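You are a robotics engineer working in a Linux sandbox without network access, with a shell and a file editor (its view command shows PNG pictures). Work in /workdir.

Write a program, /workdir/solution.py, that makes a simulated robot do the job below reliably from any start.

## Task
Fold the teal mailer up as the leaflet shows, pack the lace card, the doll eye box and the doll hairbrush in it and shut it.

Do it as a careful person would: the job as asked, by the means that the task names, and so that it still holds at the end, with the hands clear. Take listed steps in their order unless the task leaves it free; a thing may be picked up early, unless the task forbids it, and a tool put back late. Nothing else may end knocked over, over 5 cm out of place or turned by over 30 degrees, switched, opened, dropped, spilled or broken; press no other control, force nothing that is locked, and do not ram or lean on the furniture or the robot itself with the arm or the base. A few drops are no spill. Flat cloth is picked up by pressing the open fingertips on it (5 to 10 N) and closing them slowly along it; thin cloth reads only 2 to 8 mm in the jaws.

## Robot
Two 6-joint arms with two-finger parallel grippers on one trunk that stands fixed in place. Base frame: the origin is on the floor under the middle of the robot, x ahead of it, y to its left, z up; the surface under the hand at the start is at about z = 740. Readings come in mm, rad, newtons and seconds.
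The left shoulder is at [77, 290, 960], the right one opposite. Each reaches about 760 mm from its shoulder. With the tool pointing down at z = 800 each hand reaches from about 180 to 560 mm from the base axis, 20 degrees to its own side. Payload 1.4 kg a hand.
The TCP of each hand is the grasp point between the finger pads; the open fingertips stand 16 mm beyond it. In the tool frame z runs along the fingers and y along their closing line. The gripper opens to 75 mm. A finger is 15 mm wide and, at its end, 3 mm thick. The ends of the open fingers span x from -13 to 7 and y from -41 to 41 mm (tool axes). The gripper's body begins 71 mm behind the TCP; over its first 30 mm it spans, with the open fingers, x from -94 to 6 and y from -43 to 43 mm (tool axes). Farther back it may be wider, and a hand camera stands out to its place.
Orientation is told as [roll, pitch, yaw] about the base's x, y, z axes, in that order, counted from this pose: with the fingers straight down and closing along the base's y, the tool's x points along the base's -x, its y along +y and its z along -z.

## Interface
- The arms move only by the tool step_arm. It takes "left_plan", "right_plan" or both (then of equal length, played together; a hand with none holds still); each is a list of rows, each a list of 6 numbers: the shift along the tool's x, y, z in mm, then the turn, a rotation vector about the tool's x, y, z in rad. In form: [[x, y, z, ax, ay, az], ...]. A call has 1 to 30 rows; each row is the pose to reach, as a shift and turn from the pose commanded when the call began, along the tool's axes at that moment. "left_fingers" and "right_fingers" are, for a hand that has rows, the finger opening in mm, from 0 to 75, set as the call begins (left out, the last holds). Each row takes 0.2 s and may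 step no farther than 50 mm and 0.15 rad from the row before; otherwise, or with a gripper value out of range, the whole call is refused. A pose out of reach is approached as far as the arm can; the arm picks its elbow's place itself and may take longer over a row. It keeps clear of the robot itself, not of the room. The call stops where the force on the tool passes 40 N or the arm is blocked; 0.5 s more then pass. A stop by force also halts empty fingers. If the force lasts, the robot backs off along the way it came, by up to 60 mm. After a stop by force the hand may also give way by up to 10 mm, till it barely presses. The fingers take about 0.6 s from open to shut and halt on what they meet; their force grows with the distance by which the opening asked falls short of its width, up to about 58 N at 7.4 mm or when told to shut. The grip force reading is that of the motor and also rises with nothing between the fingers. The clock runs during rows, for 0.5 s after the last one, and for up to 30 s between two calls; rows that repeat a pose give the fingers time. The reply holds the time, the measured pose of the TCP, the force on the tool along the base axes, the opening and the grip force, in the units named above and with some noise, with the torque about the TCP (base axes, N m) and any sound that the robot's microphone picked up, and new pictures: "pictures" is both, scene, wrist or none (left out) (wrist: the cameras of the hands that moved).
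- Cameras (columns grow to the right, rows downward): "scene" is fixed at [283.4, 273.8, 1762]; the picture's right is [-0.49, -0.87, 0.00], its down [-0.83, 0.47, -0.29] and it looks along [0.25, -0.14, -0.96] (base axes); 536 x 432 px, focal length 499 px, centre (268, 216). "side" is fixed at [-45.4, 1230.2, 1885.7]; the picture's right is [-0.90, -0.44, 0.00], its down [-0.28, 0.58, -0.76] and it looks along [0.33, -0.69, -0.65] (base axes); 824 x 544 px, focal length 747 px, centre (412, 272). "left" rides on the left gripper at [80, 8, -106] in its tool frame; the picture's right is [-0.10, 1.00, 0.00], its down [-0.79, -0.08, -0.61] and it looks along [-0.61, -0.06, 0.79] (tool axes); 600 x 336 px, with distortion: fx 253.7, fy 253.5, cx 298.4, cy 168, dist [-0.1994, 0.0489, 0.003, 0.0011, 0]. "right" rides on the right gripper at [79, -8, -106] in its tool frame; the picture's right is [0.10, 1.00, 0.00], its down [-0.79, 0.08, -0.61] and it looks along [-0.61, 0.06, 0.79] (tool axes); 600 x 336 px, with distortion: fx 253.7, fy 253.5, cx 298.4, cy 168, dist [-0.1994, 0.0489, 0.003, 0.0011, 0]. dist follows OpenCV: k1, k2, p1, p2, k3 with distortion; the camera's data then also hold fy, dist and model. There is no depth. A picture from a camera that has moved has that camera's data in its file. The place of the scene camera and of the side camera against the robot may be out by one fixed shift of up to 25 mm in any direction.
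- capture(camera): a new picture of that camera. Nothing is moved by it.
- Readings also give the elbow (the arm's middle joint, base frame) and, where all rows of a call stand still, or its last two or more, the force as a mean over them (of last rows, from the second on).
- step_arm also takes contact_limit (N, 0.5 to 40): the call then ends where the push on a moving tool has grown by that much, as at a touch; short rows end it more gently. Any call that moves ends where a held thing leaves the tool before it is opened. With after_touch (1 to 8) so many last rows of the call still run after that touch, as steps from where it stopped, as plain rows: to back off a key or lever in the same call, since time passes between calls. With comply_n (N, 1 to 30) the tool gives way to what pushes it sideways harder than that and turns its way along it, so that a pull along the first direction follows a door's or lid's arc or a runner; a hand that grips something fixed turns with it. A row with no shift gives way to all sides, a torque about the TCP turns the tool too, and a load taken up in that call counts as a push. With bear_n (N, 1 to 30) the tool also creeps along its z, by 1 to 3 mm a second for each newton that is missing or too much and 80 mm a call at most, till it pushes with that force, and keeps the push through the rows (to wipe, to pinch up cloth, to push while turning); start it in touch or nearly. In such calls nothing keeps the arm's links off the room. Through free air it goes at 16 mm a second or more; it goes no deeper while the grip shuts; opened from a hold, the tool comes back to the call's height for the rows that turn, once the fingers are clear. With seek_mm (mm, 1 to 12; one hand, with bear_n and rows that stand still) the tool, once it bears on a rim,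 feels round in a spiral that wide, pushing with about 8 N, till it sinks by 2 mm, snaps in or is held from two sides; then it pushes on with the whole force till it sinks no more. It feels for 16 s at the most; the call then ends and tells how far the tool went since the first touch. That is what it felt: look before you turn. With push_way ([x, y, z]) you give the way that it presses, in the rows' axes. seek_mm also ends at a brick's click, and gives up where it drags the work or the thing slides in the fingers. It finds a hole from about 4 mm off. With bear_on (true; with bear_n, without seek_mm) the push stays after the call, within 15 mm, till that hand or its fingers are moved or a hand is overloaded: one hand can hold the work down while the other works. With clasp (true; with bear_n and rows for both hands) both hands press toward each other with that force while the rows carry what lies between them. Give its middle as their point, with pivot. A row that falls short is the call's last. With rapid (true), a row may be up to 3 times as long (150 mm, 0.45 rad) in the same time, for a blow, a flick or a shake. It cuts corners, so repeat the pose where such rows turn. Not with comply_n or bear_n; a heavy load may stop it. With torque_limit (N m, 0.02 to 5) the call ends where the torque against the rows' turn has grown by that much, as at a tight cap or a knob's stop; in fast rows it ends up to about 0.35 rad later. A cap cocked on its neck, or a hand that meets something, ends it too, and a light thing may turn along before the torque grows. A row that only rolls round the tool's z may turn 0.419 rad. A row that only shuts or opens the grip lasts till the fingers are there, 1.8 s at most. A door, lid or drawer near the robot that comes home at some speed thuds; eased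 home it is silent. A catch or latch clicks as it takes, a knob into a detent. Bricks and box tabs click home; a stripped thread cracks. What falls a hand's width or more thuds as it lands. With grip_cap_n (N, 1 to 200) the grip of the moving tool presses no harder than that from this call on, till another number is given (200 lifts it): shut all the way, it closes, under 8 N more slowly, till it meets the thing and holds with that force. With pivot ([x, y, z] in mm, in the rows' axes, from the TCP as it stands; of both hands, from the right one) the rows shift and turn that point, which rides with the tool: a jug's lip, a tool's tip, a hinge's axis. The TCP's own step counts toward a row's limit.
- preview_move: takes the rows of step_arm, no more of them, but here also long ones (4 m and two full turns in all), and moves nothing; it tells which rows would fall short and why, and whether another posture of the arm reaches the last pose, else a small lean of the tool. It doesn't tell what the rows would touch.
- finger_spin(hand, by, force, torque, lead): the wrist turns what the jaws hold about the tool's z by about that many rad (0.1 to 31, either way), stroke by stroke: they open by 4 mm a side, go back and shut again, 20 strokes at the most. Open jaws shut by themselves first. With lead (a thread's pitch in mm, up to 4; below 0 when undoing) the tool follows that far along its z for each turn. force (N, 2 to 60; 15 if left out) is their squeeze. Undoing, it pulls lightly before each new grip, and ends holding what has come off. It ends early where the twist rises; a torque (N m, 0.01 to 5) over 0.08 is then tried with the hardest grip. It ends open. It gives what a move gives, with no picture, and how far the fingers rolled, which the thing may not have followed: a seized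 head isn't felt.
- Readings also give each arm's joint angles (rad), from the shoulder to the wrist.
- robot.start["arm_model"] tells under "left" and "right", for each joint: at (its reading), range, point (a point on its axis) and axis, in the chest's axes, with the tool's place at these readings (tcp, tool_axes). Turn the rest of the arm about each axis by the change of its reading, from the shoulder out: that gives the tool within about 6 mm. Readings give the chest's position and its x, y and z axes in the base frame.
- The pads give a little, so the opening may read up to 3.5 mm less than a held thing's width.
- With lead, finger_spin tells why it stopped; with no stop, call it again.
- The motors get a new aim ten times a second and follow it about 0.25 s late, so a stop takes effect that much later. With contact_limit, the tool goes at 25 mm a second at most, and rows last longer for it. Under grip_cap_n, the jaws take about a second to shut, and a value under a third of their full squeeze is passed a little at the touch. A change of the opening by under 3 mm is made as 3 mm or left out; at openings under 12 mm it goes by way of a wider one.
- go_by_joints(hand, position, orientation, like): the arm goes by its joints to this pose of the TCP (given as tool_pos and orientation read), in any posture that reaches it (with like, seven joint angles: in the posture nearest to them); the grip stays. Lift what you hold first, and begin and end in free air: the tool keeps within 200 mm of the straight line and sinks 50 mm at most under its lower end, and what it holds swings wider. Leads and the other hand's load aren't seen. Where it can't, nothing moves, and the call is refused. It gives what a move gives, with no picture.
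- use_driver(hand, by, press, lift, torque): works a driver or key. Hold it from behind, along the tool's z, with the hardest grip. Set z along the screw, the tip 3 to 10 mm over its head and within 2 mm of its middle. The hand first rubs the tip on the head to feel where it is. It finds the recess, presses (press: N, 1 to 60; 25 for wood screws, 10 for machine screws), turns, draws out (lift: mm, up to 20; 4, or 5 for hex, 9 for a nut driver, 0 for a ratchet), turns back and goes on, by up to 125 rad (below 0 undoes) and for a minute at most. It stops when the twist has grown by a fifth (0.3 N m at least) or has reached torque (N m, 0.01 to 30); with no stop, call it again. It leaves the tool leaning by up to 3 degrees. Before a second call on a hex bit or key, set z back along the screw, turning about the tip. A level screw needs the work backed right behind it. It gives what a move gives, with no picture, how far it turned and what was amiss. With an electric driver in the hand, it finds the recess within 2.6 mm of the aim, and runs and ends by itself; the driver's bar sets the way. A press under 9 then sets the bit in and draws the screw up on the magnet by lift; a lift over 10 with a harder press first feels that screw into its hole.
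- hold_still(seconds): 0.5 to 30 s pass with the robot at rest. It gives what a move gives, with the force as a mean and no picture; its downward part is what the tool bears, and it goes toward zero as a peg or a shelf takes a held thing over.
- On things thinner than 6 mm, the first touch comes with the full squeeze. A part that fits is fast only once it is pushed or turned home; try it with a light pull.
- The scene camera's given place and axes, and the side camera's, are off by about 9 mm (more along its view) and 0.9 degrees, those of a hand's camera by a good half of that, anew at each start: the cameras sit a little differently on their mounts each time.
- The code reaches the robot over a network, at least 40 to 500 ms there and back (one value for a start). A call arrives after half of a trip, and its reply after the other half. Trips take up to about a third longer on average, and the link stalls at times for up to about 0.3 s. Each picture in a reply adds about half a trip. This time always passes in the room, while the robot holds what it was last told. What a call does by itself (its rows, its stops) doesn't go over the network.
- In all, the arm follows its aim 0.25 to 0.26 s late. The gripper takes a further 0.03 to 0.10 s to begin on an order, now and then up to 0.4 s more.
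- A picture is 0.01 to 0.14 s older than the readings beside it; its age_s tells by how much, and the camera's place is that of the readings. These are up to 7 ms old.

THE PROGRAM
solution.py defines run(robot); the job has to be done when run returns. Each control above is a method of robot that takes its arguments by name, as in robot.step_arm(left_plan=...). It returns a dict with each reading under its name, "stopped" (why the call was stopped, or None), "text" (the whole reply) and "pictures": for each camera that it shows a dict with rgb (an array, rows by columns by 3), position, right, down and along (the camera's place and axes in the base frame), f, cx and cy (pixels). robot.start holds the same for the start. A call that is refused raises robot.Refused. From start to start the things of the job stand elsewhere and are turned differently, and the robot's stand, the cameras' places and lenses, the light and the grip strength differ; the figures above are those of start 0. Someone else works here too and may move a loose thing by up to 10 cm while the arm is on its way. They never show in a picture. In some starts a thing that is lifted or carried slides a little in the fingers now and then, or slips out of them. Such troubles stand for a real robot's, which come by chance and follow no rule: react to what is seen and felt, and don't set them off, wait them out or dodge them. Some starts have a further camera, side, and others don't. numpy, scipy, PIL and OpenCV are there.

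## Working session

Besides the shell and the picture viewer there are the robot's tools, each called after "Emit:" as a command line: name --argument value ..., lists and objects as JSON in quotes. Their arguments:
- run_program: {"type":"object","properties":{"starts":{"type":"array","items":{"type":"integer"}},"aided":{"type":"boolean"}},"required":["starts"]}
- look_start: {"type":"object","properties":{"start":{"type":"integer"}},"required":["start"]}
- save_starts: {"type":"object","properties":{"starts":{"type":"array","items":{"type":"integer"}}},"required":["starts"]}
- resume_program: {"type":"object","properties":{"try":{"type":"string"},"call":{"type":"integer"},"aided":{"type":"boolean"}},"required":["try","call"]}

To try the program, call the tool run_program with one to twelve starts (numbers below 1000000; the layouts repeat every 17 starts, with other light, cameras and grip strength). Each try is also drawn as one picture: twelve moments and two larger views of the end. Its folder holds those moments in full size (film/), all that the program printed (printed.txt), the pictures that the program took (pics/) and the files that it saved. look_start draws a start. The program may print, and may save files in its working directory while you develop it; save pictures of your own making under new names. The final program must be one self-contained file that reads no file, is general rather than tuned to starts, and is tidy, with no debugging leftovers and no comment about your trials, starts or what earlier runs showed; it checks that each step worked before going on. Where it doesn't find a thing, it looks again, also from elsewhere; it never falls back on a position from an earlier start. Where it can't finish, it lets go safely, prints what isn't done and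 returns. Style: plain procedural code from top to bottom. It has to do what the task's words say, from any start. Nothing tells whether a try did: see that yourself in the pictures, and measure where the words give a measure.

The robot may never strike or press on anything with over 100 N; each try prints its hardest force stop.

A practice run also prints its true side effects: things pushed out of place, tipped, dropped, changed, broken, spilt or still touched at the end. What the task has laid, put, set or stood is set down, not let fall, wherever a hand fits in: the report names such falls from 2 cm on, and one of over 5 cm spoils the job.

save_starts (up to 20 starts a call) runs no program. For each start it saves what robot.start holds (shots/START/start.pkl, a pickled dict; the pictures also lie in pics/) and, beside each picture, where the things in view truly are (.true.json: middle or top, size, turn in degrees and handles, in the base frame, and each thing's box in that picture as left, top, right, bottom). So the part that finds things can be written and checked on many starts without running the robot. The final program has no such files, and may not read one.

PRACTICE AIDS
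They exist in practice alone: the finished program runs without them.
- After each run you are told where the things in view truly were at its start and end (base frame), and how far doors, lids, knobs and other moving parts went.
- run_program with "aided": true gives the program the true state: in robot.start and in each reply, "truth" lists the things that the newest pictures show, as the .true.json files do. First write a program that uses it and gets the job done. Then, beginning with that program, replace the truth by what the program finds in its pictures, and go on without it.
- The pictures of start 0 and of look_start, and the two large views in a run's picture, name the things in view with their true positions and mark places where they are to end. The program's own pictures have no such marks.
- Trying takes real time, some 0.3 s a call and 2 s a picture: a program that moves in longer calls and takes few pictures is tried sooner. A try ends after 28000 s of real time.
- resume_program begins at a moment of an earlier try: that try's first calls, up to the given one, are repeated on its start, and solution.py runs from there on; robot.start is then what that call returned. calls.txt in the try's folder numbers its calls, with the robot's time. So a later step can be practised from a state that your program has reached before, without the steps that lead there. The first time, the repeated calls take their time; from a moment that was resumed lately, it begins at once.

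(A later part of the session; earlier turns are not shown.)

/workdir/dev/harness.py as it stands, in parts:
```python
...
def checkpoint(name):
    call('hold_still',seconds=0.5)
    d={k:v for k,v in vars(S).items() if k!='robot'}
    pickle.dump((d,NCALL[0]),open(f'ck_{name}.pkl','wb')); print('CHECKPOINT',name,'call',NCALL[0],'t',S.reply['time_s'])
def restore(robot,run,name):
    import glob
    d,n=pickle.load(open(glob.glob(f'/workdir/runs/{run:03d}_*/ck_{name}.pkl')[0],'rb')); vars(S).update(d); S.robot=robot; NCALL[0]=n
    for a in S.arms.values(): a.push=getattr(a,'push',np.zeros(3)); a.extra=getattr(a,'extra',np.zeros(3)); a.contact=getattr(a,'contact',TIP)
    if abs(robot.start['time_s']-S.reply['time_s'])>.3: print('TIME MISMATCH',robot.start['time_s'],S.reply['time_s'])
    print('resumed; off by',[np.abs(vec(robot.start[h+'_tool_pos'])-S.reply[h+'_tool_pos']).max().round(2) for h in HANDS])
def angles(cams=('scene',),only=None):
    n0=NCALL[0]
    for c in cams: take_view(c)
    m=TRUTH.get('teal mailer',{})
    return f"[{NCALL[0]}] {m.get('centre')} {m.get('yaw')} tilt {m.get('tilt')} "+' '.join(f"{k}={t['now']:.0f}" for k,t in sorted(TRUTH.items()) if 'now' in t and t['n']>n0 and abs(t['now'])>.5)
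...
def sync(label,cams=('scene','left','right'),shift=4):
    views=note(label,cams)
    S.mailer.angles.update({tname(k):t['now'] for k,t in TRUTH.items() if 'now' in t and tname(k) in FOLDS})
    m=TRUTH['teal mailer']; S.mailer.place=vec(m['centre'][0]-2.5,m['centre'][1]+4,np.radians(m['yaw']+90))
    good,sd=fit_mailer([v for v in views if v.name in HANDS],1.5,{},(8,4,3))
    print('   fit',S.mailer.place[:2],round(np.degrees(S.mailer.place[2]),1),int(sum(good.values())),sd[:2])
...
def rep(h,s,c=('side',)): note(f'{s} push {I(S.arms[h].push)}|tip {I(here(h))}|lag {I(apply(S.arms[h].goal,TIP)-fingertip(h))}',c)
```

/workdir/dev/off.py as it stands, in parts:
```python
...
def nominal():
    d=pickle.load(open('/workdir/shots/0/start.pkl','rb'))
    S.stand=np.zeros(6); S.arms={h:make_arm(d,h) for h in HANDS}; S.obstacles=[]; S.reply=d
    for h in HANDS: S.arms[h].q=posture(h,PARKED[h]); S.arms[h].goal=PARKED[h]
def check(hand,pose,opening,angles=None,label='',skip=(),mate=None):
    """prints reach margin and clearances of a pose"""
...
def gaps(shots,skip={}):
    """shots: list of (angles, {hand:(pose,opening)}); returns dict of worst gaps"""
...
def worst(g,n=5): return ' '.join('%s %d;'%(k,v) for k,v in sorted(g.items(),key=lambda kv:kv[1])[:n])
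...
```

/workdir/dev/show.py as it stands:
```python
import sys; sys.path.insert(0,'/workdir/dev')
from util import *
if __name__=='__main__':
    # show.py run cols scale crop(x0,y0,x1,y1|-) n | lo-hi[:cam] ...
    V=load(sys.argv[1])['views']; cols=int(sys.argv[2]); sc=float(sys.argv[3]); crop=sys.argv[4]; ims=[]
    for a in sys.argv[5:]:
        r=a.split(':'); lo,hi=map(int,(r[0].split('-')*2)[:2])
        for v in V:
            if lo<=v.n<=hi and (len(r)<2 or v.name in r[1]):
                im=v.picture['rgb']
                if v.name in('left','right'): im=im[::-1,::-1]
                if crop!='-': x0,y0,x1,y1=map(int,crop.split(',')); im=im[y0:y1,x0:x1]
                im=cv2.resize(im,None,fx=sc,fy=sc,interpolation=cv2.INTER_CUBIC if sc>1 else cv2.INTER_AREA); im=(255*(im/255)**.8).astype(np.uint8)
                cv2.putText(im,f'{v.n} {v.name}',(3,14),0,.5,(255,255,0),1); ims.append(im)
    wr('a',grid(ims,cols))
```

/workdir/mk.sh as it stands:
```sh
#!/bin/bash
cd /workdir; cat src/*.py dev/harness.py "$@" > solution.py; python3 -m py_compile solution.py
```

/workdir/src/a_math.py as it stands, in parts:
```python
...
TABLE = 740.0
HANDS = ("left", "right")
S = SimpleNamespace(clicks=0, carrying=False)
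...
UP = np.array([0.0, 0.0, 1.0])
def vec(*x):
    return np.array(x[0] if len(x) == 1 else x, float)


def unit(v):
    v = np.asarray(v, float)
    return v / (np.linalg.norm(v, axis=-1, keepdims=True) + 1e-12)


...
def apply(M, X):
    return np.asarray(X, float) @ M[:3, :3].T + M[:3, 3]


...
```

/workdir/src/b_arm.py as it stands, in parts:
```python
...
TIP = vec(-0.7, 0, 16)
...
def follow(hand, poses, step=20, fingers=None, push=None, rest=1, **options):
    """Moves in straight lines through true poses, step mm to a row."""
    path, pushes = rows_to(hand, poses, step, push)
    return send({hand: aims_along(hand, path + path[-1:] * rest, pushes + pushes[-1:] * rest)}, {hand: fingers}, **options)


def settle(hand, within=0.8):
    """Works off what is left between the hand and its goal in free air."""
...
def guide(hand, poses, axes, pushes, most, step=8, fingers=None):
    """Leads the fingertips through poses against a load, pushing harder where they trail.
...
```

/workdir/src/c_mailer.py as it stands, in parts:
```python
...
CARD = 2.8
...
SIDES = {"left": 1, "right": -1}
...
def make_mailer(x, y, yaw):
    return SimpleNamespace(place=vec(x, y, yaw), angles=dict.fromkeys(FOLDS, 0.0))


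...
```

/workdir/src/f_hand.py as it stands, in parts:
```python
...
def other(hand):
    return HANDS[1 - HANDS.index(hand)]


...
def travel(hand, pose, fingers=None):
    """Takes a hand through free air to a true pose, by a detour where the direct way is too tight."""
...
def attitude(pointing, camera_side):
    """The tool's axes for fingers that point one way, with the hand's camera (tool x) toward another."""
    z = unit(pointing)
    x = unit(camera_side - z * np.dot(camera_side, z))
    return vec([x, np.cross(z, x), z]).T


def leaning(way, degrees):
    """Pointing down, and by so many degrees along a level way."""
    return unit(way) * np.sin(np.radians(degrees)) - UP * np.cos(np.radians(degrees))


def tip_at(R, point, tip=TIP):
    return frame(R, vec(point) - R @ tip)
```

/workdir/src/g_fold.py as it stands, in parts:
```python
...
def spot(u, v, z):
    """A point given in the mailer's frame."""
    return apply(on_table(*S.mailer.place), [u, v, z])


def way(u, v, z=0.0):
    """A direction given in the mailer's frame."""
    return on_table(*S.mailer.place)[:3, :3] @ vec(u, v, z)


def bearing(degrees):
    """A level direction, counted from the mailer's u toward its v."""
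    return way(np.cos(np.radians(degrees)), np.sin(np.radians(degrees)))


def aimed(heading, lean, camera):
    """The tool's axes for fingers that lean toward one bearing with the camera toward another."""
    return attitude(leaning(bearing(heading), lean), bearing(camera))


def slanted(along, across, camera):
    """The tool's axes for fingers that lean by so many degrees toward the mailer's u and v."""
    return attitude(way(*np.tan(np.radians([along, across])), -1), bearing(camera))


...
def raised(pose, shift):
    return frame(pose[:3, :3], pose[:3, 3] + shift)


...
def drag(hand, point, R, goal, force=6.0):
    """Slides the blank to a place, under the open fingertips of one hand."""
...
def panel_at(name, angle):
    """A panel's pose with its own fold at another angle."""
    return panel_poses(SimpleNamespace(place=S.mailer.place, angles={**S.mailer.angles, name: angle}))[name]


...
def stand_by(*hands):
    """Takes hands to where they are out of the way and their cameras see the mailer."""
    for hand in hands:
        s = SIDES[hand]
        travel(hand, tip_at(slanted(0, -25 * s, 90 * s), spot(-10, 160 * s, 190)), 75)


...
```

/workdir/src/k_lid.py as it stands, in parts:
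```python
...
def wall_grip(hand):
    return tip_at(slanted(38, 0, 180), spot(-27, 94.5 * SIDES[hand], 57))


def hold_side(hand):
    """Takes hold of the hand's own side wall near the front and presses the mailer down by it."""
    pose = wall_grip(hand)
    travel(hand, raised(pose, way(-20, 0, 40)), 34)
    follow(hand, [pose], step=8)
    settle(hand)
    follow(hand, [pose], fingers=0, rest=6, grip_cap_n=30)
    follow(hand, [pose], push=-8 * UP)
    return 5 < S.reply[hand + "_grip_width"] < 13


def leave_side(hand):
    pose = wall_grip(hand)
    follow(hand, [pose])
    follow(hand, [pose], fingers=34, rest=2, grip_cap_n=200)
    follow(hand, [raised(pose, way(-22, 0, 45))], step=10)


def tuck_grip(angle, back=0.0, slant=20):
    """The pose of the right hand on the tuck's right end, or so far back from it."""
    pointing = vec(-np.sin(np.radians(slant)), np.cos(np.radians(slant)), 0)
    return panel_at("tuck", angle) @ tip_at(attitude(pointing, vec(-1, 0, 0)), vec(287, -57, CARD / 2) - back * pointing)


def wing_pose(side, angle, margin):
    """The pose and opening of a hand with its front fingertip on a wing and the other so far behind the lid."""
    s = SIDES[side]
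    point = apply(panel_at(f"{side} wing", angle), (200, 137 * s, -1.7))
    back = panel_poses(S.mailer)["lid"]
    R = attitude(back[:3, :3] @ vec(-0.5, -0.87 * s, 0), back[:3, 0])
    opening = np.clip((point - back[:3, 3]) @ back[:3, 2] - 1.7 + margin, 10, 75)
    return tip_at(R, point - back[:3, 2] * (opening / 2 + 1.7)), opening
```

```bash
cd /workdir && python3 dev/show.py 48 2 1.3 - 540-546 && cat dev/util.py | head -60
```

```text
import sys; sys.path.insert(0,'/workdir/dev')
from kin import *
import glob
def load(n,start=None):
    d=sorted(glob.glob(f'/workdir/runs/{int(n):03d}_*'))[0]
    return pickle.load(open(d+'/log.pkl','rb'))
def proj(p,C,X):
    Y=(np.asarray(X,float)-C[:3,3])@C[:3,:3]; z=np.maximum(Y[...,2],1e-3); x=Y[...,0]/z; y=Y[...,1]/z
    if 'dist' in p:
        k1,k2,p1,p2,k3=p['dist']; r=x*x+y*y; f=1+r*(k1+r*(k2+r*k3))
        x,y=x*f+2*p1*x*y+p2*(r+2*x*x),y*f+p1*(r+2*y*y)+2*p2*x*y
    return np.stack([p['f']*x+p['cx'],p.get('fy',p['f'])*y+p['cy']],-1)
def rect(p,C,B,ur=(-160,350),vr=(-270,270),s=2,z=0):
    u,v=np.meshgrid(np.arange(ur[1],ur[0],-1/s),np.arange(vr[1],vr[0],-1/s),indexing='ij')
    X=np.stack([u,v,u*0+z],-1)@B[:3,:3].T+B[:3,3]
    m=proj(p,C,X).astype(np.float32)
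    return cv2.remap(p['rgb'],m[...,0],m[...,1],cv2.INTER_CUBIC)
def wr(n,im): cv2.imwrite('/workdir/tmp/'+n+'.png',np.ascontiguousarray(im[...,::-1]))
def grid(ims,c):
    h=max(i.shape[0] for i in ims); w=max(i.shape[1] for i in ims)
    ims=[np.pad(i,((0,h-i.shape[0]),(0,w-i.shape[1]),(0,0))) for i in ims]
    while len(ims)%c: ims.append(ims[0]*0)
    return np.vstack([np.hstack(ims[i:i+c]) for i in range(0,len(ims),c)])
def crops(run,ns,cols=2,side=(280,200,560,400),scene=(220,100,500,300),size=(560,400),g=.7):
    ims=[]
    for v in load(run)['views']:
        if v.n in ns:
            im=v.picture['rgb']
            if v.name in('left','right'): im=im[::-1,::-1][:,65:535]
            else: x0,y0,x1,y1=side if v.name=='side' else scene; im=im[y0:y1,x0:x1]
            im=cv2.resize(im,size,interpolation=cv2.INTER_CUBIC); im=(255*(im/255)**g).astype(np.uint8); cv2.putText(im,f'{v.n} {v.name}',(3,14),0,.5,(255,255,0),1); ims.append(im)
    wr('a',grid(ims,cols))
```

View /workdir/tmp/a.png

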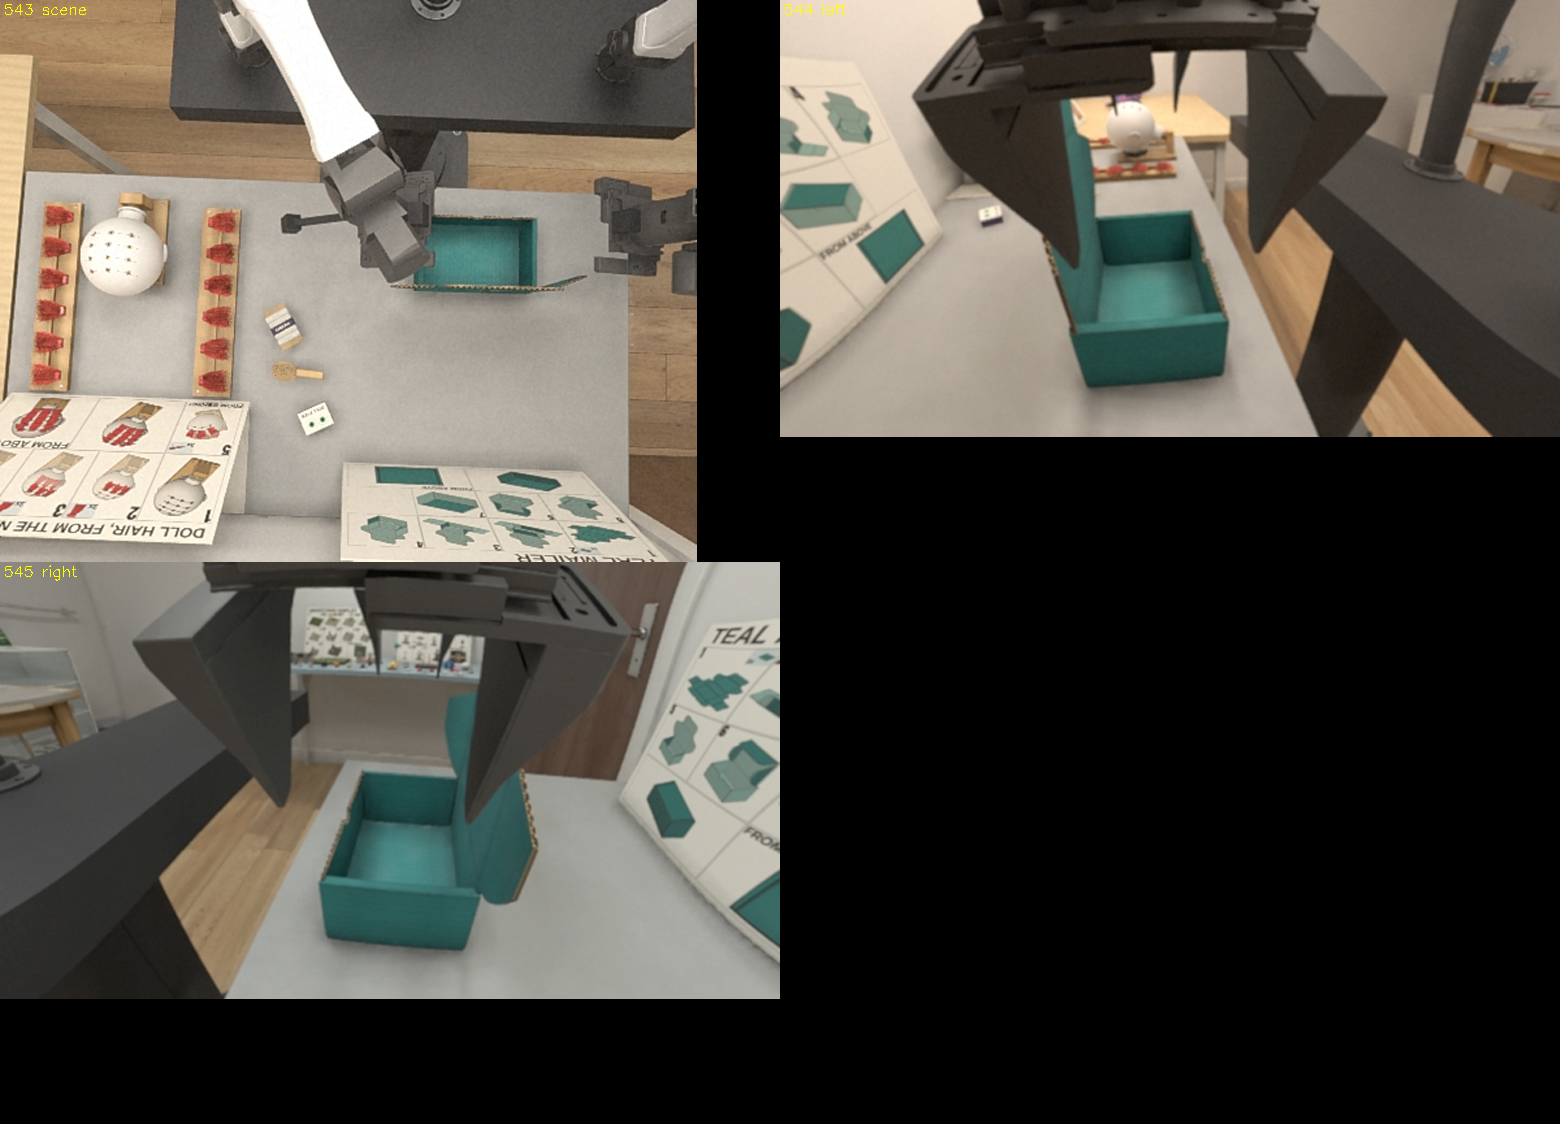

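```bash
cd /workdir && cat > tmp/d22.py <<'E'
exec(open('/workdir/dev/off.py').read())
nominal(); S.mailer=make_mailer(385,100,0)
A=S.mailer.angles; A.update(front=88,back=88)
for s in SIDES: A.update({f'{s} {k}':90 for k in('front ear','back ear','outer','top','inner')})
A['left wing']=21
own=lambda h:[f'{h} {k}' for k in('front ear','back ear','outer','top','inner')]
for h in HANDS:
  for pitch,u,z in ((38,-27,57),(33,0,35),(33,5,30),(25,-5,35),(40,5,35)):
    check(h,tip_at(slanted(pitch,0,180),spot(u,94.5*SIDES[h],z)),10,label=f'hold {h} {pitch} {u} {z}',skip=own(h))
def wp(side,angle,margin,head,lean,cam,zz=200):
    s=SIDES[side]
    point=apply(panel_at(f"{side} wing",angle),(zz,137*s,-1.7))
    pointing=leaning(bearing(-s*head),lean)
    y=unit(way(1,0)-pointing*(pointing@way(1,0)))
    x=np.cross(y,pointing); 
    if x[2]*cam<0: x=-x
    R=attitude(pointing,x)
    opening=np.clip((spot(64,0,0)-point)@way(1,0)+margin,10,75)
    return tip_at(R,point+y*(opening/2+1.7)),opening
for tuck in (0,60):
 A['tuck']=tuck
 for side in ('right','left'):
  h=other(side); check(h,tip_at(slanted(33,0,180),spot(0,94.5*SIDES[h],35)),10,label='hold',skip=own(h))
  res=[]
  for cam in (1,-1):
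   for head in (90,80,70,60):
    for lean in (30,45,60,75,90):
      shots=[]
      for a,m in ((-20,99),(0,99),(45,99),(90,25),(130,8),(165,0)):
        p,o=wp(side,a,m,head,lean,cam); shots.append(({side+' wing':a},{side:(p,o),h:(tip_at(slanted(33,0,180),spot(0,94.5*SIDES[h],35)),10)}))
      g=gaps(shots,{side:[side+' wing','lid'],h:own(h)}); g={k:v for k,v in g.items() if not k.startswith(h)}
      res.append((min(v for k,v in g.items() if 'wing' not in k and 'lid' not in k),tuck,side,cam,head,lean,worst(g,4)))
  res.sort(key=lambda r:-r[0]); [print(r[1:]) for r in res[:5]]
E
python3 tmp/d22.py
```

```text
hold left 38 -27 57 q [ 26   4 149 -10 106  21] lim 25 table 74 plat 36 mate 462 front 9 left wing 55 
hold left 33 0 35 q [ 22  15 140  -8 102  19] lim 34 table 54 plat 68 mate 476 left wing 20 front 23 
hold left 33 5 30 q [ 22  17 139  -9 102  18] lim 35 table 49 plat 73 mate 474 left wing 15 front 24 
hold left 25 -5 35 q [ 20  17 133   5  99  19] lim 42 table 57 plat 72 mate 476 left wing 9 tuck 18 
hold left 40 5 35 q [ 23  15 146 -20 105  18] lim 28 table 51 plat 67 mate 474 front 18 left wing 28 
hold right 38 -27 57 q [ 54  29 112  13 120  48] lim 57 table 74 plat 36 mate 94 front 9 lid 68 ymin -57
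hold right 33 0 35 q [ 49  35 105  15 115  44] lim 63 table 54 plat 68 mate 86 front 23 lid 31 ymin -54
hold right 33 5 30 q [ 49  37 104  14 114  44] lim 63 table 49 plat 73 mate 86 front 24 lid 25 ymin -54
hold right 25 -5 35 q [ 47  38  98  25 108  44] lim 62 table 57 plat 72 mate 83 lid 21 right wing 21 ymin -48
hold right 40 5 35 q [ 51  34 110   6 120  44] lim 57 table 51 plat 67 mate 90 front 18 lid 39 ymin -59
hold q [ 22  15 140  -8 102  19] lim 34 table 54 plat 68 mate 95 left wing 20 front 23 
(0, 'right', -1, 60, 75, 'right:tuck 15; right:lid 19; right:right wing 19; right lim 34;')
(0, 'right', -1, 90, 90, 'right lim 8; right:tuck 9; right:lid 9; right:right wing 9;')
(0, 'right', -1, 80, 90, 'right lim 6; right:right wing 11; right:lid 11; right:tuck 11;')
(0, 'right', -1, 60, 60, 'right:tuck 6; right:right wing 14; right:lid 15; right lim 48;')
(0, 'right', -1, 70, 75, 'right:tuck 5; right:lid 9; right:right wing 9; right lim 35;')
hold q [ 49  35 105  15 115  44] lim 63 table 54 plat 68 mate 90 front 23 lid 31 ymin -54
(0, 'left', -1, 60, 75, 'left:tuck 15; left lim 18; left:lid 19; left:left wing 19;')
(0, 'left', 1, 80, 60, 'left:left wing 2; left:lid 2; left:tuck 11; left lim 19;')
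(0, 'left', 1, 80, 75, 'left:left wing 8; left lim 8; left:lid 9; left:left outer 25;')
(0, 'left', 1, 90, 60, 'left:lid 3; left:left wing 3; left lim 7; left:tuck 14;')
(0, 'left', -1, 60, 60, 'left:tuck 6; left:left wing 14; left:lid 15; left lim 33;')
hold q [ 22  15 140  -8 102  19] lim 34 table 54 plat 68 mate 90 tuck -7 left wing 20 
(60, 'right', -1, 90, 90, 'right:tuck 8; right lim 8; right:lid 9; right:right wing 9;')
(60, 'right', -1, 80, 90, 'right lim 6; right:right wing 11; right:lid 11; right:tuck 12;')
(60, 'right', -1, 70, 90, 'right lim 1; right:right wing 16; right:lid 16; right:tuck 16;')
(60, 'right', -1, 90, 75, 'right:tuck -1; right:lid 1; right:right wing 1; right lim 17;')
(60, 'right', -1, 70, 75, 'right:tuck -1; right:lid 9; right:right wing 9; right lim 35;')
hold q [ 49  35 105  15 115  44] lim 63 table 54 plat 68 mate 90 front 23 tuck 27 ymin -54
(60, 'left', 1, 80, 60, 'left:left wing 2; left:lid 2; left:tuck 12; left lim 19;')
(60, 'left', 1, 80, 75, 'left:left wing 8; left lim 8; left:lid 9; left:left outer 25;')
(60, 'left', 1, 90, 60, 'left:lid 3; left:left wing 3; left lim 7; left:tuck 13;')
(60, 'left', 1, 70, 60, 'left lim 5; left:left wing 8; left:lid 8; left:tuck 15;')
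(60, 'left', 1, 90, 45, 'left:lid 1; left:left wing 2; left:tuck 2; left lim 15;')
```

```bash
cd /workdir && cat > tmp/d23.py <<'E'
exec(open('/workdir/dev/off.py').read())
nominal(); S.mailer=make_mailer(385,100,0)
A=S.mailer.angles; A.update(front=88,back=88)
for s in SIDES: A.update({f'{s} {k}':90 for k in('front ear','back ear','outer','top','inner')})
A['left wing']=21
own=lambda h:[f'{h} {k}' for k in('front ear','back ear','outer','top','inner')]
def wp(side,angle,margin,head,lean,cam,zz=200,r=135):
    s=SIDES[side]
    point=apply(panel_at(f"{side} wing",angle),(zz,r*s,-1.7))
    pointing=leaning(bearing(-s*head),lean)
    y=unit(way(1,0)-pointing*(pointing@way(1,0)))
    x=np.cross(y,pointing); 
    if x[2]*cam<0: x=-x
    R=attitude(pointing,x)
    opening=np.clip((spot(64,0,0)-point)@way(1,0)+margin,10,75)
    return tip_at(R,point+y*(opening/2+1.7)),opening
A['tuck']=48
for side,cam,leans in (('right',-1,(70,80,90)),('left',-1,(70,80)),('left',1,(45,55))):
  h=other(side); A['right wing']=0 if side=='right' else 88
  check(h,wall_grip(h),10,label='hold',skip=own(h))
  for lean in leans:
    for a,m,hd in ((-20,99,75),(45,99,78),(90,25,85),(130,8,90),(165,0,90)):
        p,o=wp(side,a,m,hd,lean,cam,192); check(side,p,o,{side+' wing':a},label=f'{side} cam {cam} lean {lean} a {a}',skip=[side+' wing','lid'])
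E
python3 tmp/d23.py
```

```text
hold q [ 26   4 149 -10 106  21] lim 25 table 74 plat 36 mate 462 front 9 tuck 44 
right cam -1 lean 70 a -20 q [ 15  33 109 -18  36 -36] lim 33 table 73 plat 247 mate 212 back 63 tuck 66 ymin -243
right cam -1 lean 70 a 45 q [ 18  26 120 -22  35 -35] lim 33 table 74 plat 213 mate 184 back 70 tuck 73 ymin -239
right cam -1 lean 70 a 90 q [ 23  29 116 -18  33 -35] lim 31 table 73 plat 219 mate 149 tuck 31 right top 63 ymin -208
right cam -1 lean 70 a 130 q [ 26  33 108 -13  32 -35] lim 30 table 71 plat 231 mate 124 tuck 11 right top 59 ymin -178
right cam -1 lean 70 a 165 q [ 28  35 104 -14  34 -33] lim 31 table 71 plat 236 mate 121 tuck -3 back 60 ymin -163
right cam -1 lean 80 a -20 q [ 13  38 116 -44  30 -21] lim 27 table 46 plat 219 mate 213 back 62 tuck 72 ymin -260
right cam -1 lean 80 a 45 q [ 16  32 126 -49  29 -20] lim 27 table 47 plat 181 mate 185 back 67 right top 76 ymin -255
right cam -1 lean 80 a 90 q [ 20  34 122 -45  27 -21] lim 25 table 47 plat 188 mate 150 tuck 37 right top 58 ymin -226
right cam -1 lean 80 a 130 q [ 24  37 115 -41  26 -21] lim 23 table 46 plat 201 mate 125 tuck 16 right top 54 ymin -196
right cam -1 lean 80 a 165 q [ 26  40 111 -41  28 -20] lim 25 table 45 plat 208 mate 122 tuck 1 back 54 ymin -181
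right cam -1 lean 90 a -20 q [ 12  48 117 -76  27   0] lim 11 table 20 plat 201 mate 214 back 62 right outer 76 ymin -270
right cam -1 lean 90 a 45 q [ 14  43 128 -83  26   0] lim 5 table 22 plat 161 mate 186 back 66 right outer 72 ymin -265
right cam -1 lean 90 a 90 q [ 19  45 124 -80  24   0] lim 8 table 22 plat 167 mate 151 tuck 43 right top 53 ymin -236
right cam -1 lean 90 a 130 q [ 23  47 117 -76  23   0] lim 12 table 22 plat 181 mate 126 tuck 22 right top 48 ymin -207
right cam -1 lean 90 a 165 q [ 25  49 113 -74  25   0] lim 14 table 21 plat 189 mate 123 tuck 10 right top 47 ymin -192
hold q [ 54  29 112  13 120  48] lim 57 table 74 plat 36 mate 87 right wing 8 front 9 ymin -57
left cam -1 lean 70 a -20 q [-13  37  93  42  20 -88] lim 17 table 73 plat 239 mate 212 back 63 tuck 66 
left cam -1 lean 70 a 45 q [-13  32 103  47  20 -97] lim 17 table 74 plat 236 mate 184 back 70 tuck 73 
left cam -1 lean 70 a 90 q [ -8  32 102  52  20 -99] lim 17 table 73 plat 228 mate 149 tuck 31 left top 63 
left cam -1 lean 70 a 130 q [ -2  34 100  52  20 -97] lim 17 table 71 plat 240 mate 124 tuck 11 left top 59 
left cam -1 lean 70 a 165 q [  0  33 100  44  20 -89] lim 17 table 71 plat 247 mate 121 tuck -3 back 60 
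left cam -1 lean 80 a -20 q [-15  42  92  44  10 -92] lim 7 table 46 plat 230 mate 213 back 62 tuck 72 
left cam -1 lean 80 a 45 q [ -15   40   98   60   10 -111] lim 7 table 47 plat 235 mate 185 back 66 left top 76 
left cam -1 lean 80 a 90 q [ -10   41   96   68   11 -118] lim 0 table 47 plat 228 mate 150 tuck 37 left top 58 
left cam -1 lean 80 a 130 q [  -5   42   94   67   11 -115] lim 3 table 46 plat 233 mate 125 tuck 16 left top 54 
left cam -1 lean 80 a 165 q [  -2   40   97   53   10 -101] lim 7 table 45 plat 237 mate 122 tuck 1 back 54 
hold q [ 54  29 112  13 120  48] lim 57 table 74 plat 36 mate 122 right wing 8 front 9 ymin -57
left cam 1 lean 45 a -20 q [-12  41  87  48  45  83] lim 35 table 120 plat 234 mate 209 tuck 65 back 66 
left cam 1 lean 45 a 45 q [-13  33 101  46  45  80] lim 37 table 121 plat 239 mate 180 tuck 64 back 72 
left cam 1 lean 45 a 90 q [ -8  32 103  47  45  82] lim 35 table 122 plat 229 mate 145 tuck 34 left top 66 
left cam 1 lean 45 a 130 q [ -3  33 102  47  45  86] lim 31 table 122 plat 239 mate 120 tuck 13 left top 59 
left cam 1 lean 45 a 165 q [  0  34 100  45  45  90] lim 28 table 121 plat 246 mate 118 tuck 5 back 48 
left cam 1 lean 55 a -20 q [-15  44  89  45  35  82] lim 32 table 100 plat 227 mate 209 back 64 tuck 69 
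left cam 1 lean 55 a 45 q [-15  37 101  45  35  77] lim 32 table 102 plat 237 mate 181 back 69 tuck 70 
left cam 1 lean 55 a 90 q [-10  37 103  47  35  78] lim 33 table 102 plat 229 mate 146 tuck 37 left top 60 
left cam 1 lean 55 a 130 q [ -5  38 101  47  35  81] lim 33 table 102 plat 239 mate 121 tuck 20 back 49 
left cam 1 lean 55 a 165 q [ -2  39 101  43  35  86] lim 32 table 102 plat 239 mate 119 tuck 14 back 41 
```

```bash
cd /workdir && python3 - <<'E'
s=open('src/k_lid.py').read()
s=s[:s.index('def wing_pose')]
s+='''def bend_tuck():
    """Takes the tuck by its right end and turns it forward about its crease."""
    travel("right", tuck_grip(0, 55), 36)
    follow("right", [tuck_grip(0)], step=10)
    settle("right")
    follow("right", [tuck_grip(0)], fingers=0, rest=5)
    rep('right','gripped w%s'%S.reply['right_grip_width'],('side','scene'))
    for angle in range(8, 97, 8):
        guide("right", [tuck_grip(angle)], np.eye(3), way(0.8, 0), (2, 1, 1))
        if angle%32==0: rep('right','tuck %d w%s'%(angle,S.reply['right_grip_width']),('side','scene'))
    follow("right", [tuck_grip(angle) for angle in range(88, 47, -8)], step=8)
    follow("right", [tuck_grip(48)], fingers=30, rest=2)
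    follow("right", [tuck_grip(48, 60)], step=12)
    S.mailer.angles["tuck"] = 48


def wing_pose(side, angle):
    """The pose and opening of a hand with its front fingertip on a wing's back and the other behind the lid."""
    s = SIDES[side]
    point = apply(panel_at(f"{side} wing", angle), (192, 135 * s, -1.7))
    pointing = leaning(bearing(-s * np.interp(angle, (45, 130), (76, 90))), 55 if side == "left" else 82)
    R = attitude(pointing, np.cross(way(-1, 0), pointing))
    backward = R[:, 1] * np.sign(R[:, 1] @ way(1, 0))
    opening = np.clip((spot(62, 0, 0) - point) @ way(1, 0) + np.interp(angle, (60, 90, 130, 165), (50, 25, 8, 0)), 0, 75)
    return tip_at(R, point + backward * (opening / 2 + 1.7)), opening


def fold_wing(side):
    name, start = f"{side} wing", S.mailer.angles[f"{side} wing"]
    travel(side, raised(wing_pose(side, start - 25)[0], way(5, 40 * SIDES[side], 10)), 75)
    follow(side, [wing_pose(side, start - 20)[0], wing_pose(side, start - 6)[0]], step=8)
    for angle in np.r_[np.arange(start, 121, 10), 128, 136, 143, 150, 156, 161, 165]:
        pose, opening = wing_pose(side, angle)
        push = np.interp(angle, (0, 100, 140), (1.3, 2, 0))
        guide(side, [pose], panel_at(name, angle)[:3, :3], (0, 0, push), (1, 1, 2), fingers=opening)
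        rep(side,'wing %d w%s'%(angle,S.reply[side+'_grip_width']),('side','scene') if angle in (start+40,start+90,165) else ('scene',))
    for angle in (150, 130, 110, 90, 70):
        pose, opening = wing_pose(side, angle)
        follow(side, [pose], step=10, fingers=opening, rest=0)
    follow(side, [raised(pose, way(0, 45 * SIDES[side], 10))], step=12)
    S.mailer.angles[name] = 88
'''
open('src/k_lid.py','w').write(s)
E
cat > dev/e16.py <<'E'
def main(robot):
    restore(robot,48,'sides')
    drag('left',spot(-12,0,CARD),aimed(0,12,180),vec(388,100,0),12) if 0 else None
    print(hold_side('left'),S.reply['left_grip_width']); rep('left','holder',('side','scene'))
    bend_tuck(); stand_by('right'); sync('tuck',('scene','right','side')); checkpoint('tuck')
    fold_wing('right'); stand_by('right'); leave_side('left'); stand_by('left'); sync('rwing'); checkpoint('rwing')
E
./mk.sh dev/e16.py
python3 - <<'E'
exec(open('/workdir/dev/off.py').read())
nominal(); S.mailer=make_mailer(375,93,0)
A=S.mailer.angles; A.update(front=88,back=88)
for s in SIDES: A.update({f'{s} {k}':90 for k in('front ear','back ear','outer','top','inner')})
own=lambda h:[f'{h} {k}' for k in('front ear','back ear','outer','top','inner')]
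for side in HANDS:
  p,o=wing_pose(side,90); print(side,p[:3,0],o)
check('left',wall_grip('left'),10,label='hold',skip=own('left'))
check('left',raised(wall_grip('left'),way(-20,0,40)),34,label='hold',skip=own('left'))
for a in (0,48,96): check('right',tuck_grip(a),4,{'tuck':a},label=str(a),skip=['tuck'])
E
```

```text
left [ 0.  -0.6  0.8] 68.91637537724017
right [ 0.  -0.1 -1. ] 68.91637537724017
hold q [ 28   3 150 -10 107  23] lim 24 table 74 plat 26 mate 449 front 9 lid 68 
hold q [ 31  -9 149   5 108  25] lim 25 table 114 plat 6 mate 436 front 41 tuck 89 
0 q [ 25  25  96   9  31 -35] lim 28 table 165 plat 258 mate 147 lid 36 right wing 36 ymin -181
48 q [ 32  12 132 -37  48 -60] lim 43 table 167 plat 171 mate 129 lid 35 right wing 36 ymin -195
96 UNREACHABLE [404.5  20.7 930.1] [3.4 9.4 0.2]
```

```bash
cd /workdir && sed -i 's/raised(pose, way(-20, 0, 40)), 34/raised(pose, 42 * UP), 34/; s/raised(pose, way(-22, 0, 45))/raised(pose, 45 * UP)/' src/k_lid.py && python3 - <<'E'
exec(open('/workdir/dev/off.py').read())
for x in (375,392):
  nominal(); S.mailer=make_mailer(x,96,0)
  A=S.mailer.angles; A.update(front=88,back=88)
  for s in SIDES: A.update({f'{s} {k}':90 for k in('front ear','back ear','outer','top','inner')})
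  own=lambda h:[f'{h} {k}' for k in('front ear','back ear','outer','top','inner')]
  check('left',raised(wall_grip('left'),way(0,0,42)),34,label='hold',skip=own('left'))
  check('left',wall_grip('left'),10,label='hold',skip=own('left'))
  for sl in (0,10,20,35):
    for a in (0,40,70,80,90,100): check('right',tuck_grip(a,0,sl),4,{'tuck':a},label=f'{x} {sl} {a}',skip=['tuck'])
E
```

```text
hold q [ 28  -6 146   4 107  22] lim 29 table 116 plat 26 mate 451 front 44 tuck 69 
hold q [ 28   3 151 -10 107  22] lim 24 table 74 plat 26 mate 452 front 9 lid 68 
375 0 0 q [ 22  32 115 -58  22   2] lim 20 table 116 plat 218 mate 139 right wing 14 lid 25 ymin -209
375 0 40 q [ 25  27 128 -67  25 -38] lim 21 table 127 plat 167 mate 127 lid 24 right wing 27 ymin -212
375 0 70 q [ 27  31 134 -77  27 -68] lim 11 table 150 plat 132 mate 119 lid 24 right wing 26 ymin -214
375 0 80 q [ 27  34 135 -80  27 -78] lim 7 table 155 plat 123 mate 117 lid 24 right wing 25 ymin -214
375 0 90 q [ 27  37 135 -83  27 -88] lim 4 table 147 plat 118 mate 117 lid 23 right wing 24 ymin -214
375 0 100 q [ 27  40 135 -86  27 -98] lim 1 table 130 plat 115 mate 117 right wing 19 lid 22 ymin -214
375 10 0 q [ 23  26 107 -20  25 -20] lim 22 table 139 plat 257 mate 140 right wing 27 lid 30 ymin -197
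375 10 40 q [ 28  18 128 -44  35 -50] lim 32 table 146 plat 179 mate 126 lid 30 right wing 30 ymin -204
375 10 70 q [ 31  24 139 -69  40 -73] lim 18 table 159 plat 118 mate 118 lid 29 right wing 31 ymin -208
375 10 80 q [ 31  29 140 -78  41 -81] lim 10 table 158 plat 103 mate 116 lid 29 right wing 30 ymin -209
375 10 90 q [ 31  34 141 -86  41 -88] lim 1 table 147 plat 91 mate 116 lid 29 right wing 29 ymin -209
375 10 100 UNREACHABLE [407.4  23.1 927.8] [1.7 9.8 0.2]
375 20 0 q [ 25  25  96   9  31 -35] lim 29 table 165 plat 257 mate 140 lid 36 right wing 36 ymin -179
375 20 40 q [ 31  12 127 -29  46 -55] lim 44 table 166 plat 193 mate 125 lid 35 right wing 36 ymin -191
375 20 70 q [ 35  19 142 -63  54 -75] lim 24 table 168 plat 110 mate 117 lid 35 right wing 36 ymin -197
375 20 80 q [ 36  25 144 -76  56 -81] lim 12 table 162 plat 87 mate 115 lid 35 right wing 36 ymin -199
375 20 90 q [ 37  33 145 -88  57 -89] lim 0 table 148 plat 69 mate 115 lid 34 right wing 34 ymin -199
375 20 100 UNREACHABLE [404.7  23.7 927.4] [3.4 9.4 0.5]
375 35 0 q [ 29  30  77  38  43 -45] lim 41 table 206 plat 249 mate 139 lid 44 right wing 47 ymin -143
375 35 40 q [ 38   9 121 -11  64 -58] lim 54 table 198 plat 209 mate 104 lid 43 right wing 46 ymin -162
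375 35 70 q [ 44  14 142 -55  77 -75] lim 33 table 183 plat 108 mate 97 lid 42 right wing 44 ymin -173
375 35 80 q [ 45  22 145 -72  80 -81] lim 16 table 166 plat 73 mate 100 lid 42 right wing 43 ymin -175
375 35 90 UNREACHABLE [400.6  25.5 934.3] [ 5.7  8.2 -0.2]
375 35 100 UNREACHABLE [401.   25.5 926.9] [5.7 8.2 0.8]
hold q [ 26  -2 143   3 106  21] lim 32 table 116 plat 43 mate 460 front 44 tuck 69 
hold q [ 26   6 147 -10 106  21] lim 27 table 74 plat 43 mate 462 front 9 lid 68 
392 0 0 q [ 21  34 110 -56  21   2] lim 19 table 116 plat 232 mate 139 right wing 14 lid 25 ymin -208
392 0 40 q [ 24  30 124 -65  24 -38] lim 21 table 127 plat 181 mate 127 lid 24 right wing 27 ymin -211
392 0 70 q [ 26  33 130 -75  25 -68] lim 13 table 150 plat 147 mate 119 lid 24 right wing 26 ymin -213
392 0 80 q [ 26  35 131 -78  26 -78] lim 10 table 155 plat 139 mate 117 lid 24 right wing 25 ymin -213
392 0 90 q [ 26  38 131 -81  26 -88] lim 7 table 147 plat 133 mate 117 lid 23 right wing 24 ymin -213
392 0 100 q [ 26  41 131 -83  26 -98] lim 4 table 130 plat 131 mate 117 right wing 19 lid 22 ymin -213
392 10 0 q [ 22  28 102 -17  24 -21] lim 22 table 139 plat 252 mate 140 right wing 27 lid 30 ymin -196
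392 10 40 q [ 27  21 124 -42  34 -50] lim 31 table 146 plat 192 mate 126 lid 30 right wing 30 ymin -203
392 10 70 q [ 29  26 135 -67  39 -73] lim 20 table 159 plat 132 mate 118 lid 29 right wing 31 ymin -206
392 10 80 q [ 30  30 137 -76  39 -81] lim 12 table 158 plat 117 mate 116 lid 29 right wing 30 ymin -207
392 10 90 q [ 30  36 137 -84  40 -88] lim 4 table 147 plat 106 mate 116 lid 29 right wing 29 ymin -207
392 10 100 UNREACHABLE [424.4  23.1 927.8] [1.7 9.8 0.2]
392 20 0 q [ 24  28  90  12  30 -36] lim 28 table 165 plat 252 mate 141 lid 36 right wing 36 ymin -177
392 20 40 q [ 30  15 123 -27  45 -56] lim 42 table 166 plat 205 mate 125 lid 35 right wing 36 ymin -189
392 20 70 q [ 34  21 138 -62  53 -75] lim 26 table 168 plat 122 mate 117 lid 35 right wing 36 ymin -196
392 20 80 q [ 34  27 141 -74  54 -82] lim 14 table 162 plat 99 mate 115 lid 35 right wing 36 ymin -197
392 20 90 q [ 35  34 141 -86  55 -89] lim 2 table 148 plat 83 mate 115 lid 34 right wing 34 ymin -197
392 20 100 UNREACHABLE [421.7  23.7 927.4] [3.4 9.4 0.5]
392 35 0 q [ 28  34  71  41  43 -47] lim 40 table 206 plat 242 mate 140 lid 44 right wing 47 ymin -141
392 35 40 q [ 36  11 117 -10  63 -59] lim 57 table 198 plat 222 mate 105 lid 43 right wing 46 ymin -161
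392 35 70 q [ 42  16 139 -54  75 -75] lim 34 table 183 plat 116 mate 99 lid 42 right wing 44 ymin -171
392 35 80 q [ 43  23 142 -70  77 -82] lim 17 table 166 plat 83 mate 102 lid 42 right wing 43 ymin -173
392 35 90 q [ 43  33 143 -86  78 -89] lim 1 table 149 plat 57 mate 109 lid 42 right wing 42 ymin -174
392 35 100 UNREACHABLE [418.   25.5 926.9] [5.7 8.2 0.8]
```

```bash
cd /workdir && sed -i 's/for angle in range(8, 97, 8):/for angle in range(7, 85, 7):/; s/if angle%32==0/if angle%28==0/; s/range(88, 47, -8)/range(77, 41, -7)/; s/tuck_grip(48/tuck_grip(42/g; s/\["tuck"\] = 48/["tuck"] = 42/' src/k_lid.py && ./mk.sh dev/e16.py
```

```text
(no output)
```

Emit:
resume_program --try "048_start5" --call 546 --aided true

```text
start 5: the program crashed; ended at 848 s after 9 calls; force stops 0; side effects: mailer left side is still touched; mailer left inner is still touched; picture: runs/049_start5/film.png
truly, at the start (base frame, mm): teal mailer middle [386.0, 19.0, 741.0], turned -92.0 degrees; lace card middle [515.0, -240.0, 748.0], turned 31.0 degrees; teal mailer inside top [390.0, 19.0, 743.0], turned -92.0 degrees; doll eye box middle [673.0, -175.0, 748.0], turned -64.0 degrees; doll hairbrush middle [595.0, -211.0, 748.0], turned -94.0 degrees; teal mailer front wall middle [288.0, 23.0, 741.0], turned to 0.0 degrees (shut 90.0, open 0.0); teal mailer left front ear middle [293.0, 145.0, 741.0], turned to -0.0 degrees (shut 90.0, open 0.0); teal mailer right front ear middle [285.0, -100.0, 741.0], turned to -0.0 degrees (shut 90.0, open 0.0); teal mailer left outer wall middle [391.0, 154.0, 741.0], turned to 0.0 degrees (shut 90.0, open 0.0); teal mailer right outer wall middle [381.0, -116.0, 741.0], turned to -0.0 degrees (shut 90.0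, open 0.0); teal mailer left wall top middle [392.0, 194.0, 741.0], turned to 0.0 degrees (shut 90.0, open 0.0); pinned hair strip middle [335.0, -358.0, 756.0], turned 180.0 degrees; teal mailer back wall middle [484.0, 15.0, 741.0], turned to -0.0 degrees (shut 90.0, open 0.0); pinned hair strip middle [335.0, -646.0, 756.0], turned 0.0 degrees; teal mailer right wall top middle [379.0, -156.0, 741.0], turned to 0.0 degrees (shut 90.0, open 0.0); teal mailer left inner wall middle [393.0, 233.0, 741.0], turned to 0.0 degrees (shut 90.0, open 0.0)
truly, at the end (base frame, mm): teal mailer middle [379.0, 87.0, 742.0], turned -89.0 degrees; lace card middle [515.0, -240.0, 748.0], turned 31.0 degrees; teal mailer inside top [383.0, 87.0, 743.0], turned -89.0 degrees; doll eye box middle [673.0, -175.0, 748.0], turned -64.0 degrees; doll hairbrush middle [595.0, -211.0, 748.0], turned -94.0 degrees; teal mailer left front ear middle [344.0, 182.0, 777.0], turned to 89.6 degrees (shut 90.0, open 0.0); teal mailer left wall top middle [378.0, 182.0, 815.0], turned to 78.9 degrees (shut 90.0, open 0.0); teal mailer left inner wall middle [378.0, 179.0, 780.0], turned to 101.4 degrees (shut 90.0, open 0.0); teal mailer left outer wall middle [378.0, 186.0, 778.0], turned to 89.8 degrees (shut 90.0, open 0.0); teal mailer left back ear middle [413.0, 183.0, 777.0], turned to 89.6 degrees (shut 90.0, open 0.0); teal mailer front wall middle [318.0, 87.0, 778.0], turned to 89.8 degrees (shut 90.0, open 0.0); teal mailer left lid wing middle [433.0, 200.0, 875.0], turned to 21.7 degrees (shut 90.0, open 0.0); teal mailer right lid wing middle [445.0, -26.0, 875.0], turned to 0.0 degrees (shut 90.0, open 0.0); teal mailer back wall middle [441.0, 88.0, 778.0], turned to 89.2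 degrees (shut 90.0, open 0.0); teal mailer right wall top middle [380.0, -8.0, 814.0], turned to 93.0 degrees (shut 90.0, open 0.0); teal mailer lid middle [444.0, 88.0, 874.0], turned to -1.3 degrees (shut 90.0, open 0.0)
truly, parts that move: teal mailer front wall turns from 90 (shut) to 0 (open) degrees: 0 at the start, 0 to 89.8 on the way, 89.8 at the end; teal mailer left front ear turns from 90 (shut) to 0 (open) degrees: -0 at the start, -0 to 89.6 on the way, 89.6 at the end; teal mailer right front ear turns from 90 (shut) to 0 (open) degrees: -0 at the start, -0 to 90 on the way, 89.6 at the end; teal mailer left outer wall turns from 90 (shut) to 0 (open) degrees: 0 at the start, 0 to 89.8 on the way, 89.8 at the end; teal mailer right outer wall turns from 90 (shut) to 0 (open) degrees: -0 at the start, -0 to 90.4 on the way, 89.6 at the end; teal mailer left wall top turns from 90 (shut) to 0 (open) degrees: 0 at the start, 0 to 79.3 on the way, 78.9 at the end; teal mailer back wall turns from 90 (shut) to 0 (open) degrees: -0 at the start, -0 to 89.2 on the way, 89.2 at the end; teal mailer right wall top turns from 90 (shut) to 0 (open) degrees: 0 at the start, 0 to 93.5 on the way, 93 at the end
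resumed; off by [np.float64(0.1), np.float64(0.1)]
  REACH 554 left h n: row 4 (row 4: the arm would meet the robot's body; short by 4.0 mm and 0.017 rad)
real 6 cpu 0
Traceback (most recent call last):
  File "solution.py", line 1338, in run
    try: main(robot)
         ~~~~^^^^^^^
  File "solution.py", line 1359, in main
    print(hold_side('left'),S.reply['left_grip_width']); rep('left','holder',('side','scene'))
          ~~~~~~~~~^^^^^^^^
  File "solution.py", line 1243, in hold_side
    follow(hand, [pose], push=-8 * UP)
    ~~~~~~^^^^^^^^^^^^^^^^^^^^^^^^^^^^
  File "solution.py", line 278, in follow
    return send({hand: aims_along(hand, path + path[-1:] * rest, pushes + pushes[-1:] * rest)}, {hand: fingers}, **options)
  File "solution.py", line 240, in send
    raise Trouble(f"the {hand} arm was held back")
<run_path>.Trouble: the left arm was held back
```

```bash
cd /workdir && python3 - <<'E'
exec(open('/workdir/dev/off.py').read())
nominal(); S.mailer=make_mailer(378,96,0)
A=S.mailer.angles; A.update(front=88,back=88)
for s in SIDES: A.update({f'{s} {k}':90 for k in('front ear','back ear','outer','top','inner')})
A['left wing']=22
own=lambda h:[f'{h} {k}' for k in('front ear','back ear','outer','top','inner')]
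for h,states in (('left',[{'tuck':t} for t in (0,42,85)]),('right',[{'tuck':42,'right wing':88}])):
  res=[]
  for pitch in (20,25,30,35,40):
    for u in (-35,-27,-19,-10):
      for z in (57,45):
        p=tip_at(slanted(pitch,0,180),spot(u,94.5*SIDES[h],z))
        g=gaps([(a,{h:(p,10,-7*UP)}) for a in states]+[({**states[0]},{h:(raised(p,42*UP),34)})],{h:own(h)})
        g={k:v for k,v in g.items() if not any(o in k for o in own(h))}
        res.append((min(g.values()),h,pitch,u,z,worst(g,4)))
  res.sort(key=lambda r:-r[0]); [print(r[1:]) for r in res[:6]]
E
```

```text
('left', 35, -10, 45, 'left plat aim 5; left:tuck 10; left:front 18; left plat 29;')
('left', 30, -19, 45, 'left plat aim 5; left:tuck 9; left:front 14; left plat 25;')
('left', 25, -27, 57, 'left:tuck 0; left plat aim 7; left:front 16; left plat 23;')
('left', 30, -10, 45, 'left:tuck 0; left plat aim 14; left:front 23; left:left wing 23;')
('left', 25, -35, 57, 'left plat aim 0; left:tuck 2; left:front 9; left plat 15;')
('left', 25, -35, 45, 'left plat aim 0; left:front 5; left:tuck 6; left plat 15;')
('right', 40, -10, 57, 'right:right wing 0; right plat aim 6; right:front 20; right plat 25;')
('right', 40, -10, 45, 'right:right wing -1; right plat aim 6; right:front 13; right plat 25;')
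('right', 35, -19, 57, 'right:right wing -1; right plat aim 4; right:front 17; right plat 20;')
('right', 35, -19, 45, 'right:right wing -1; right plat aim 3; right:front 11; right plat 20;')
('right', 30, -27, 57, 'right:right wing -1; right plat aim 3; right:front 13; right plat 17;')
('right', 30, -27, 45, 'right:right wing -1; right plat aim 3; right:front 7; right plat 17;')
```

```bash
cd /workdir && python3 - <<'E'
s=open('src/k_lid.py').read()
s=s.replace('''    return tip_at(slanted(38, 0, 180), spot(-27, 94.5 * SIDES[hand], 57))''','''    pitch, u, z = (34, -11, 45) if hand == "left" else (38, -18, 57)
    return tip_at(slanted(pitch, 0, 180), spot(u, 94.5 * SIDES[hand], z))''').replace('push=-8 * UP','push=-6 * UP').replace('raised(pose, 42 * UP), 34','raised(pose, (100 - apply(pose, TIP)[2] + TABLE) * UP), 34').replace('raised(pose, 45 * UP)','raised(pose, (102 - apply(pose, TIP)[2] + TABLE) * UP)')
open('src/k_lid.py','w').write(s)
E
./mk.sh dev/e16.py
```

```text
(no output)
```

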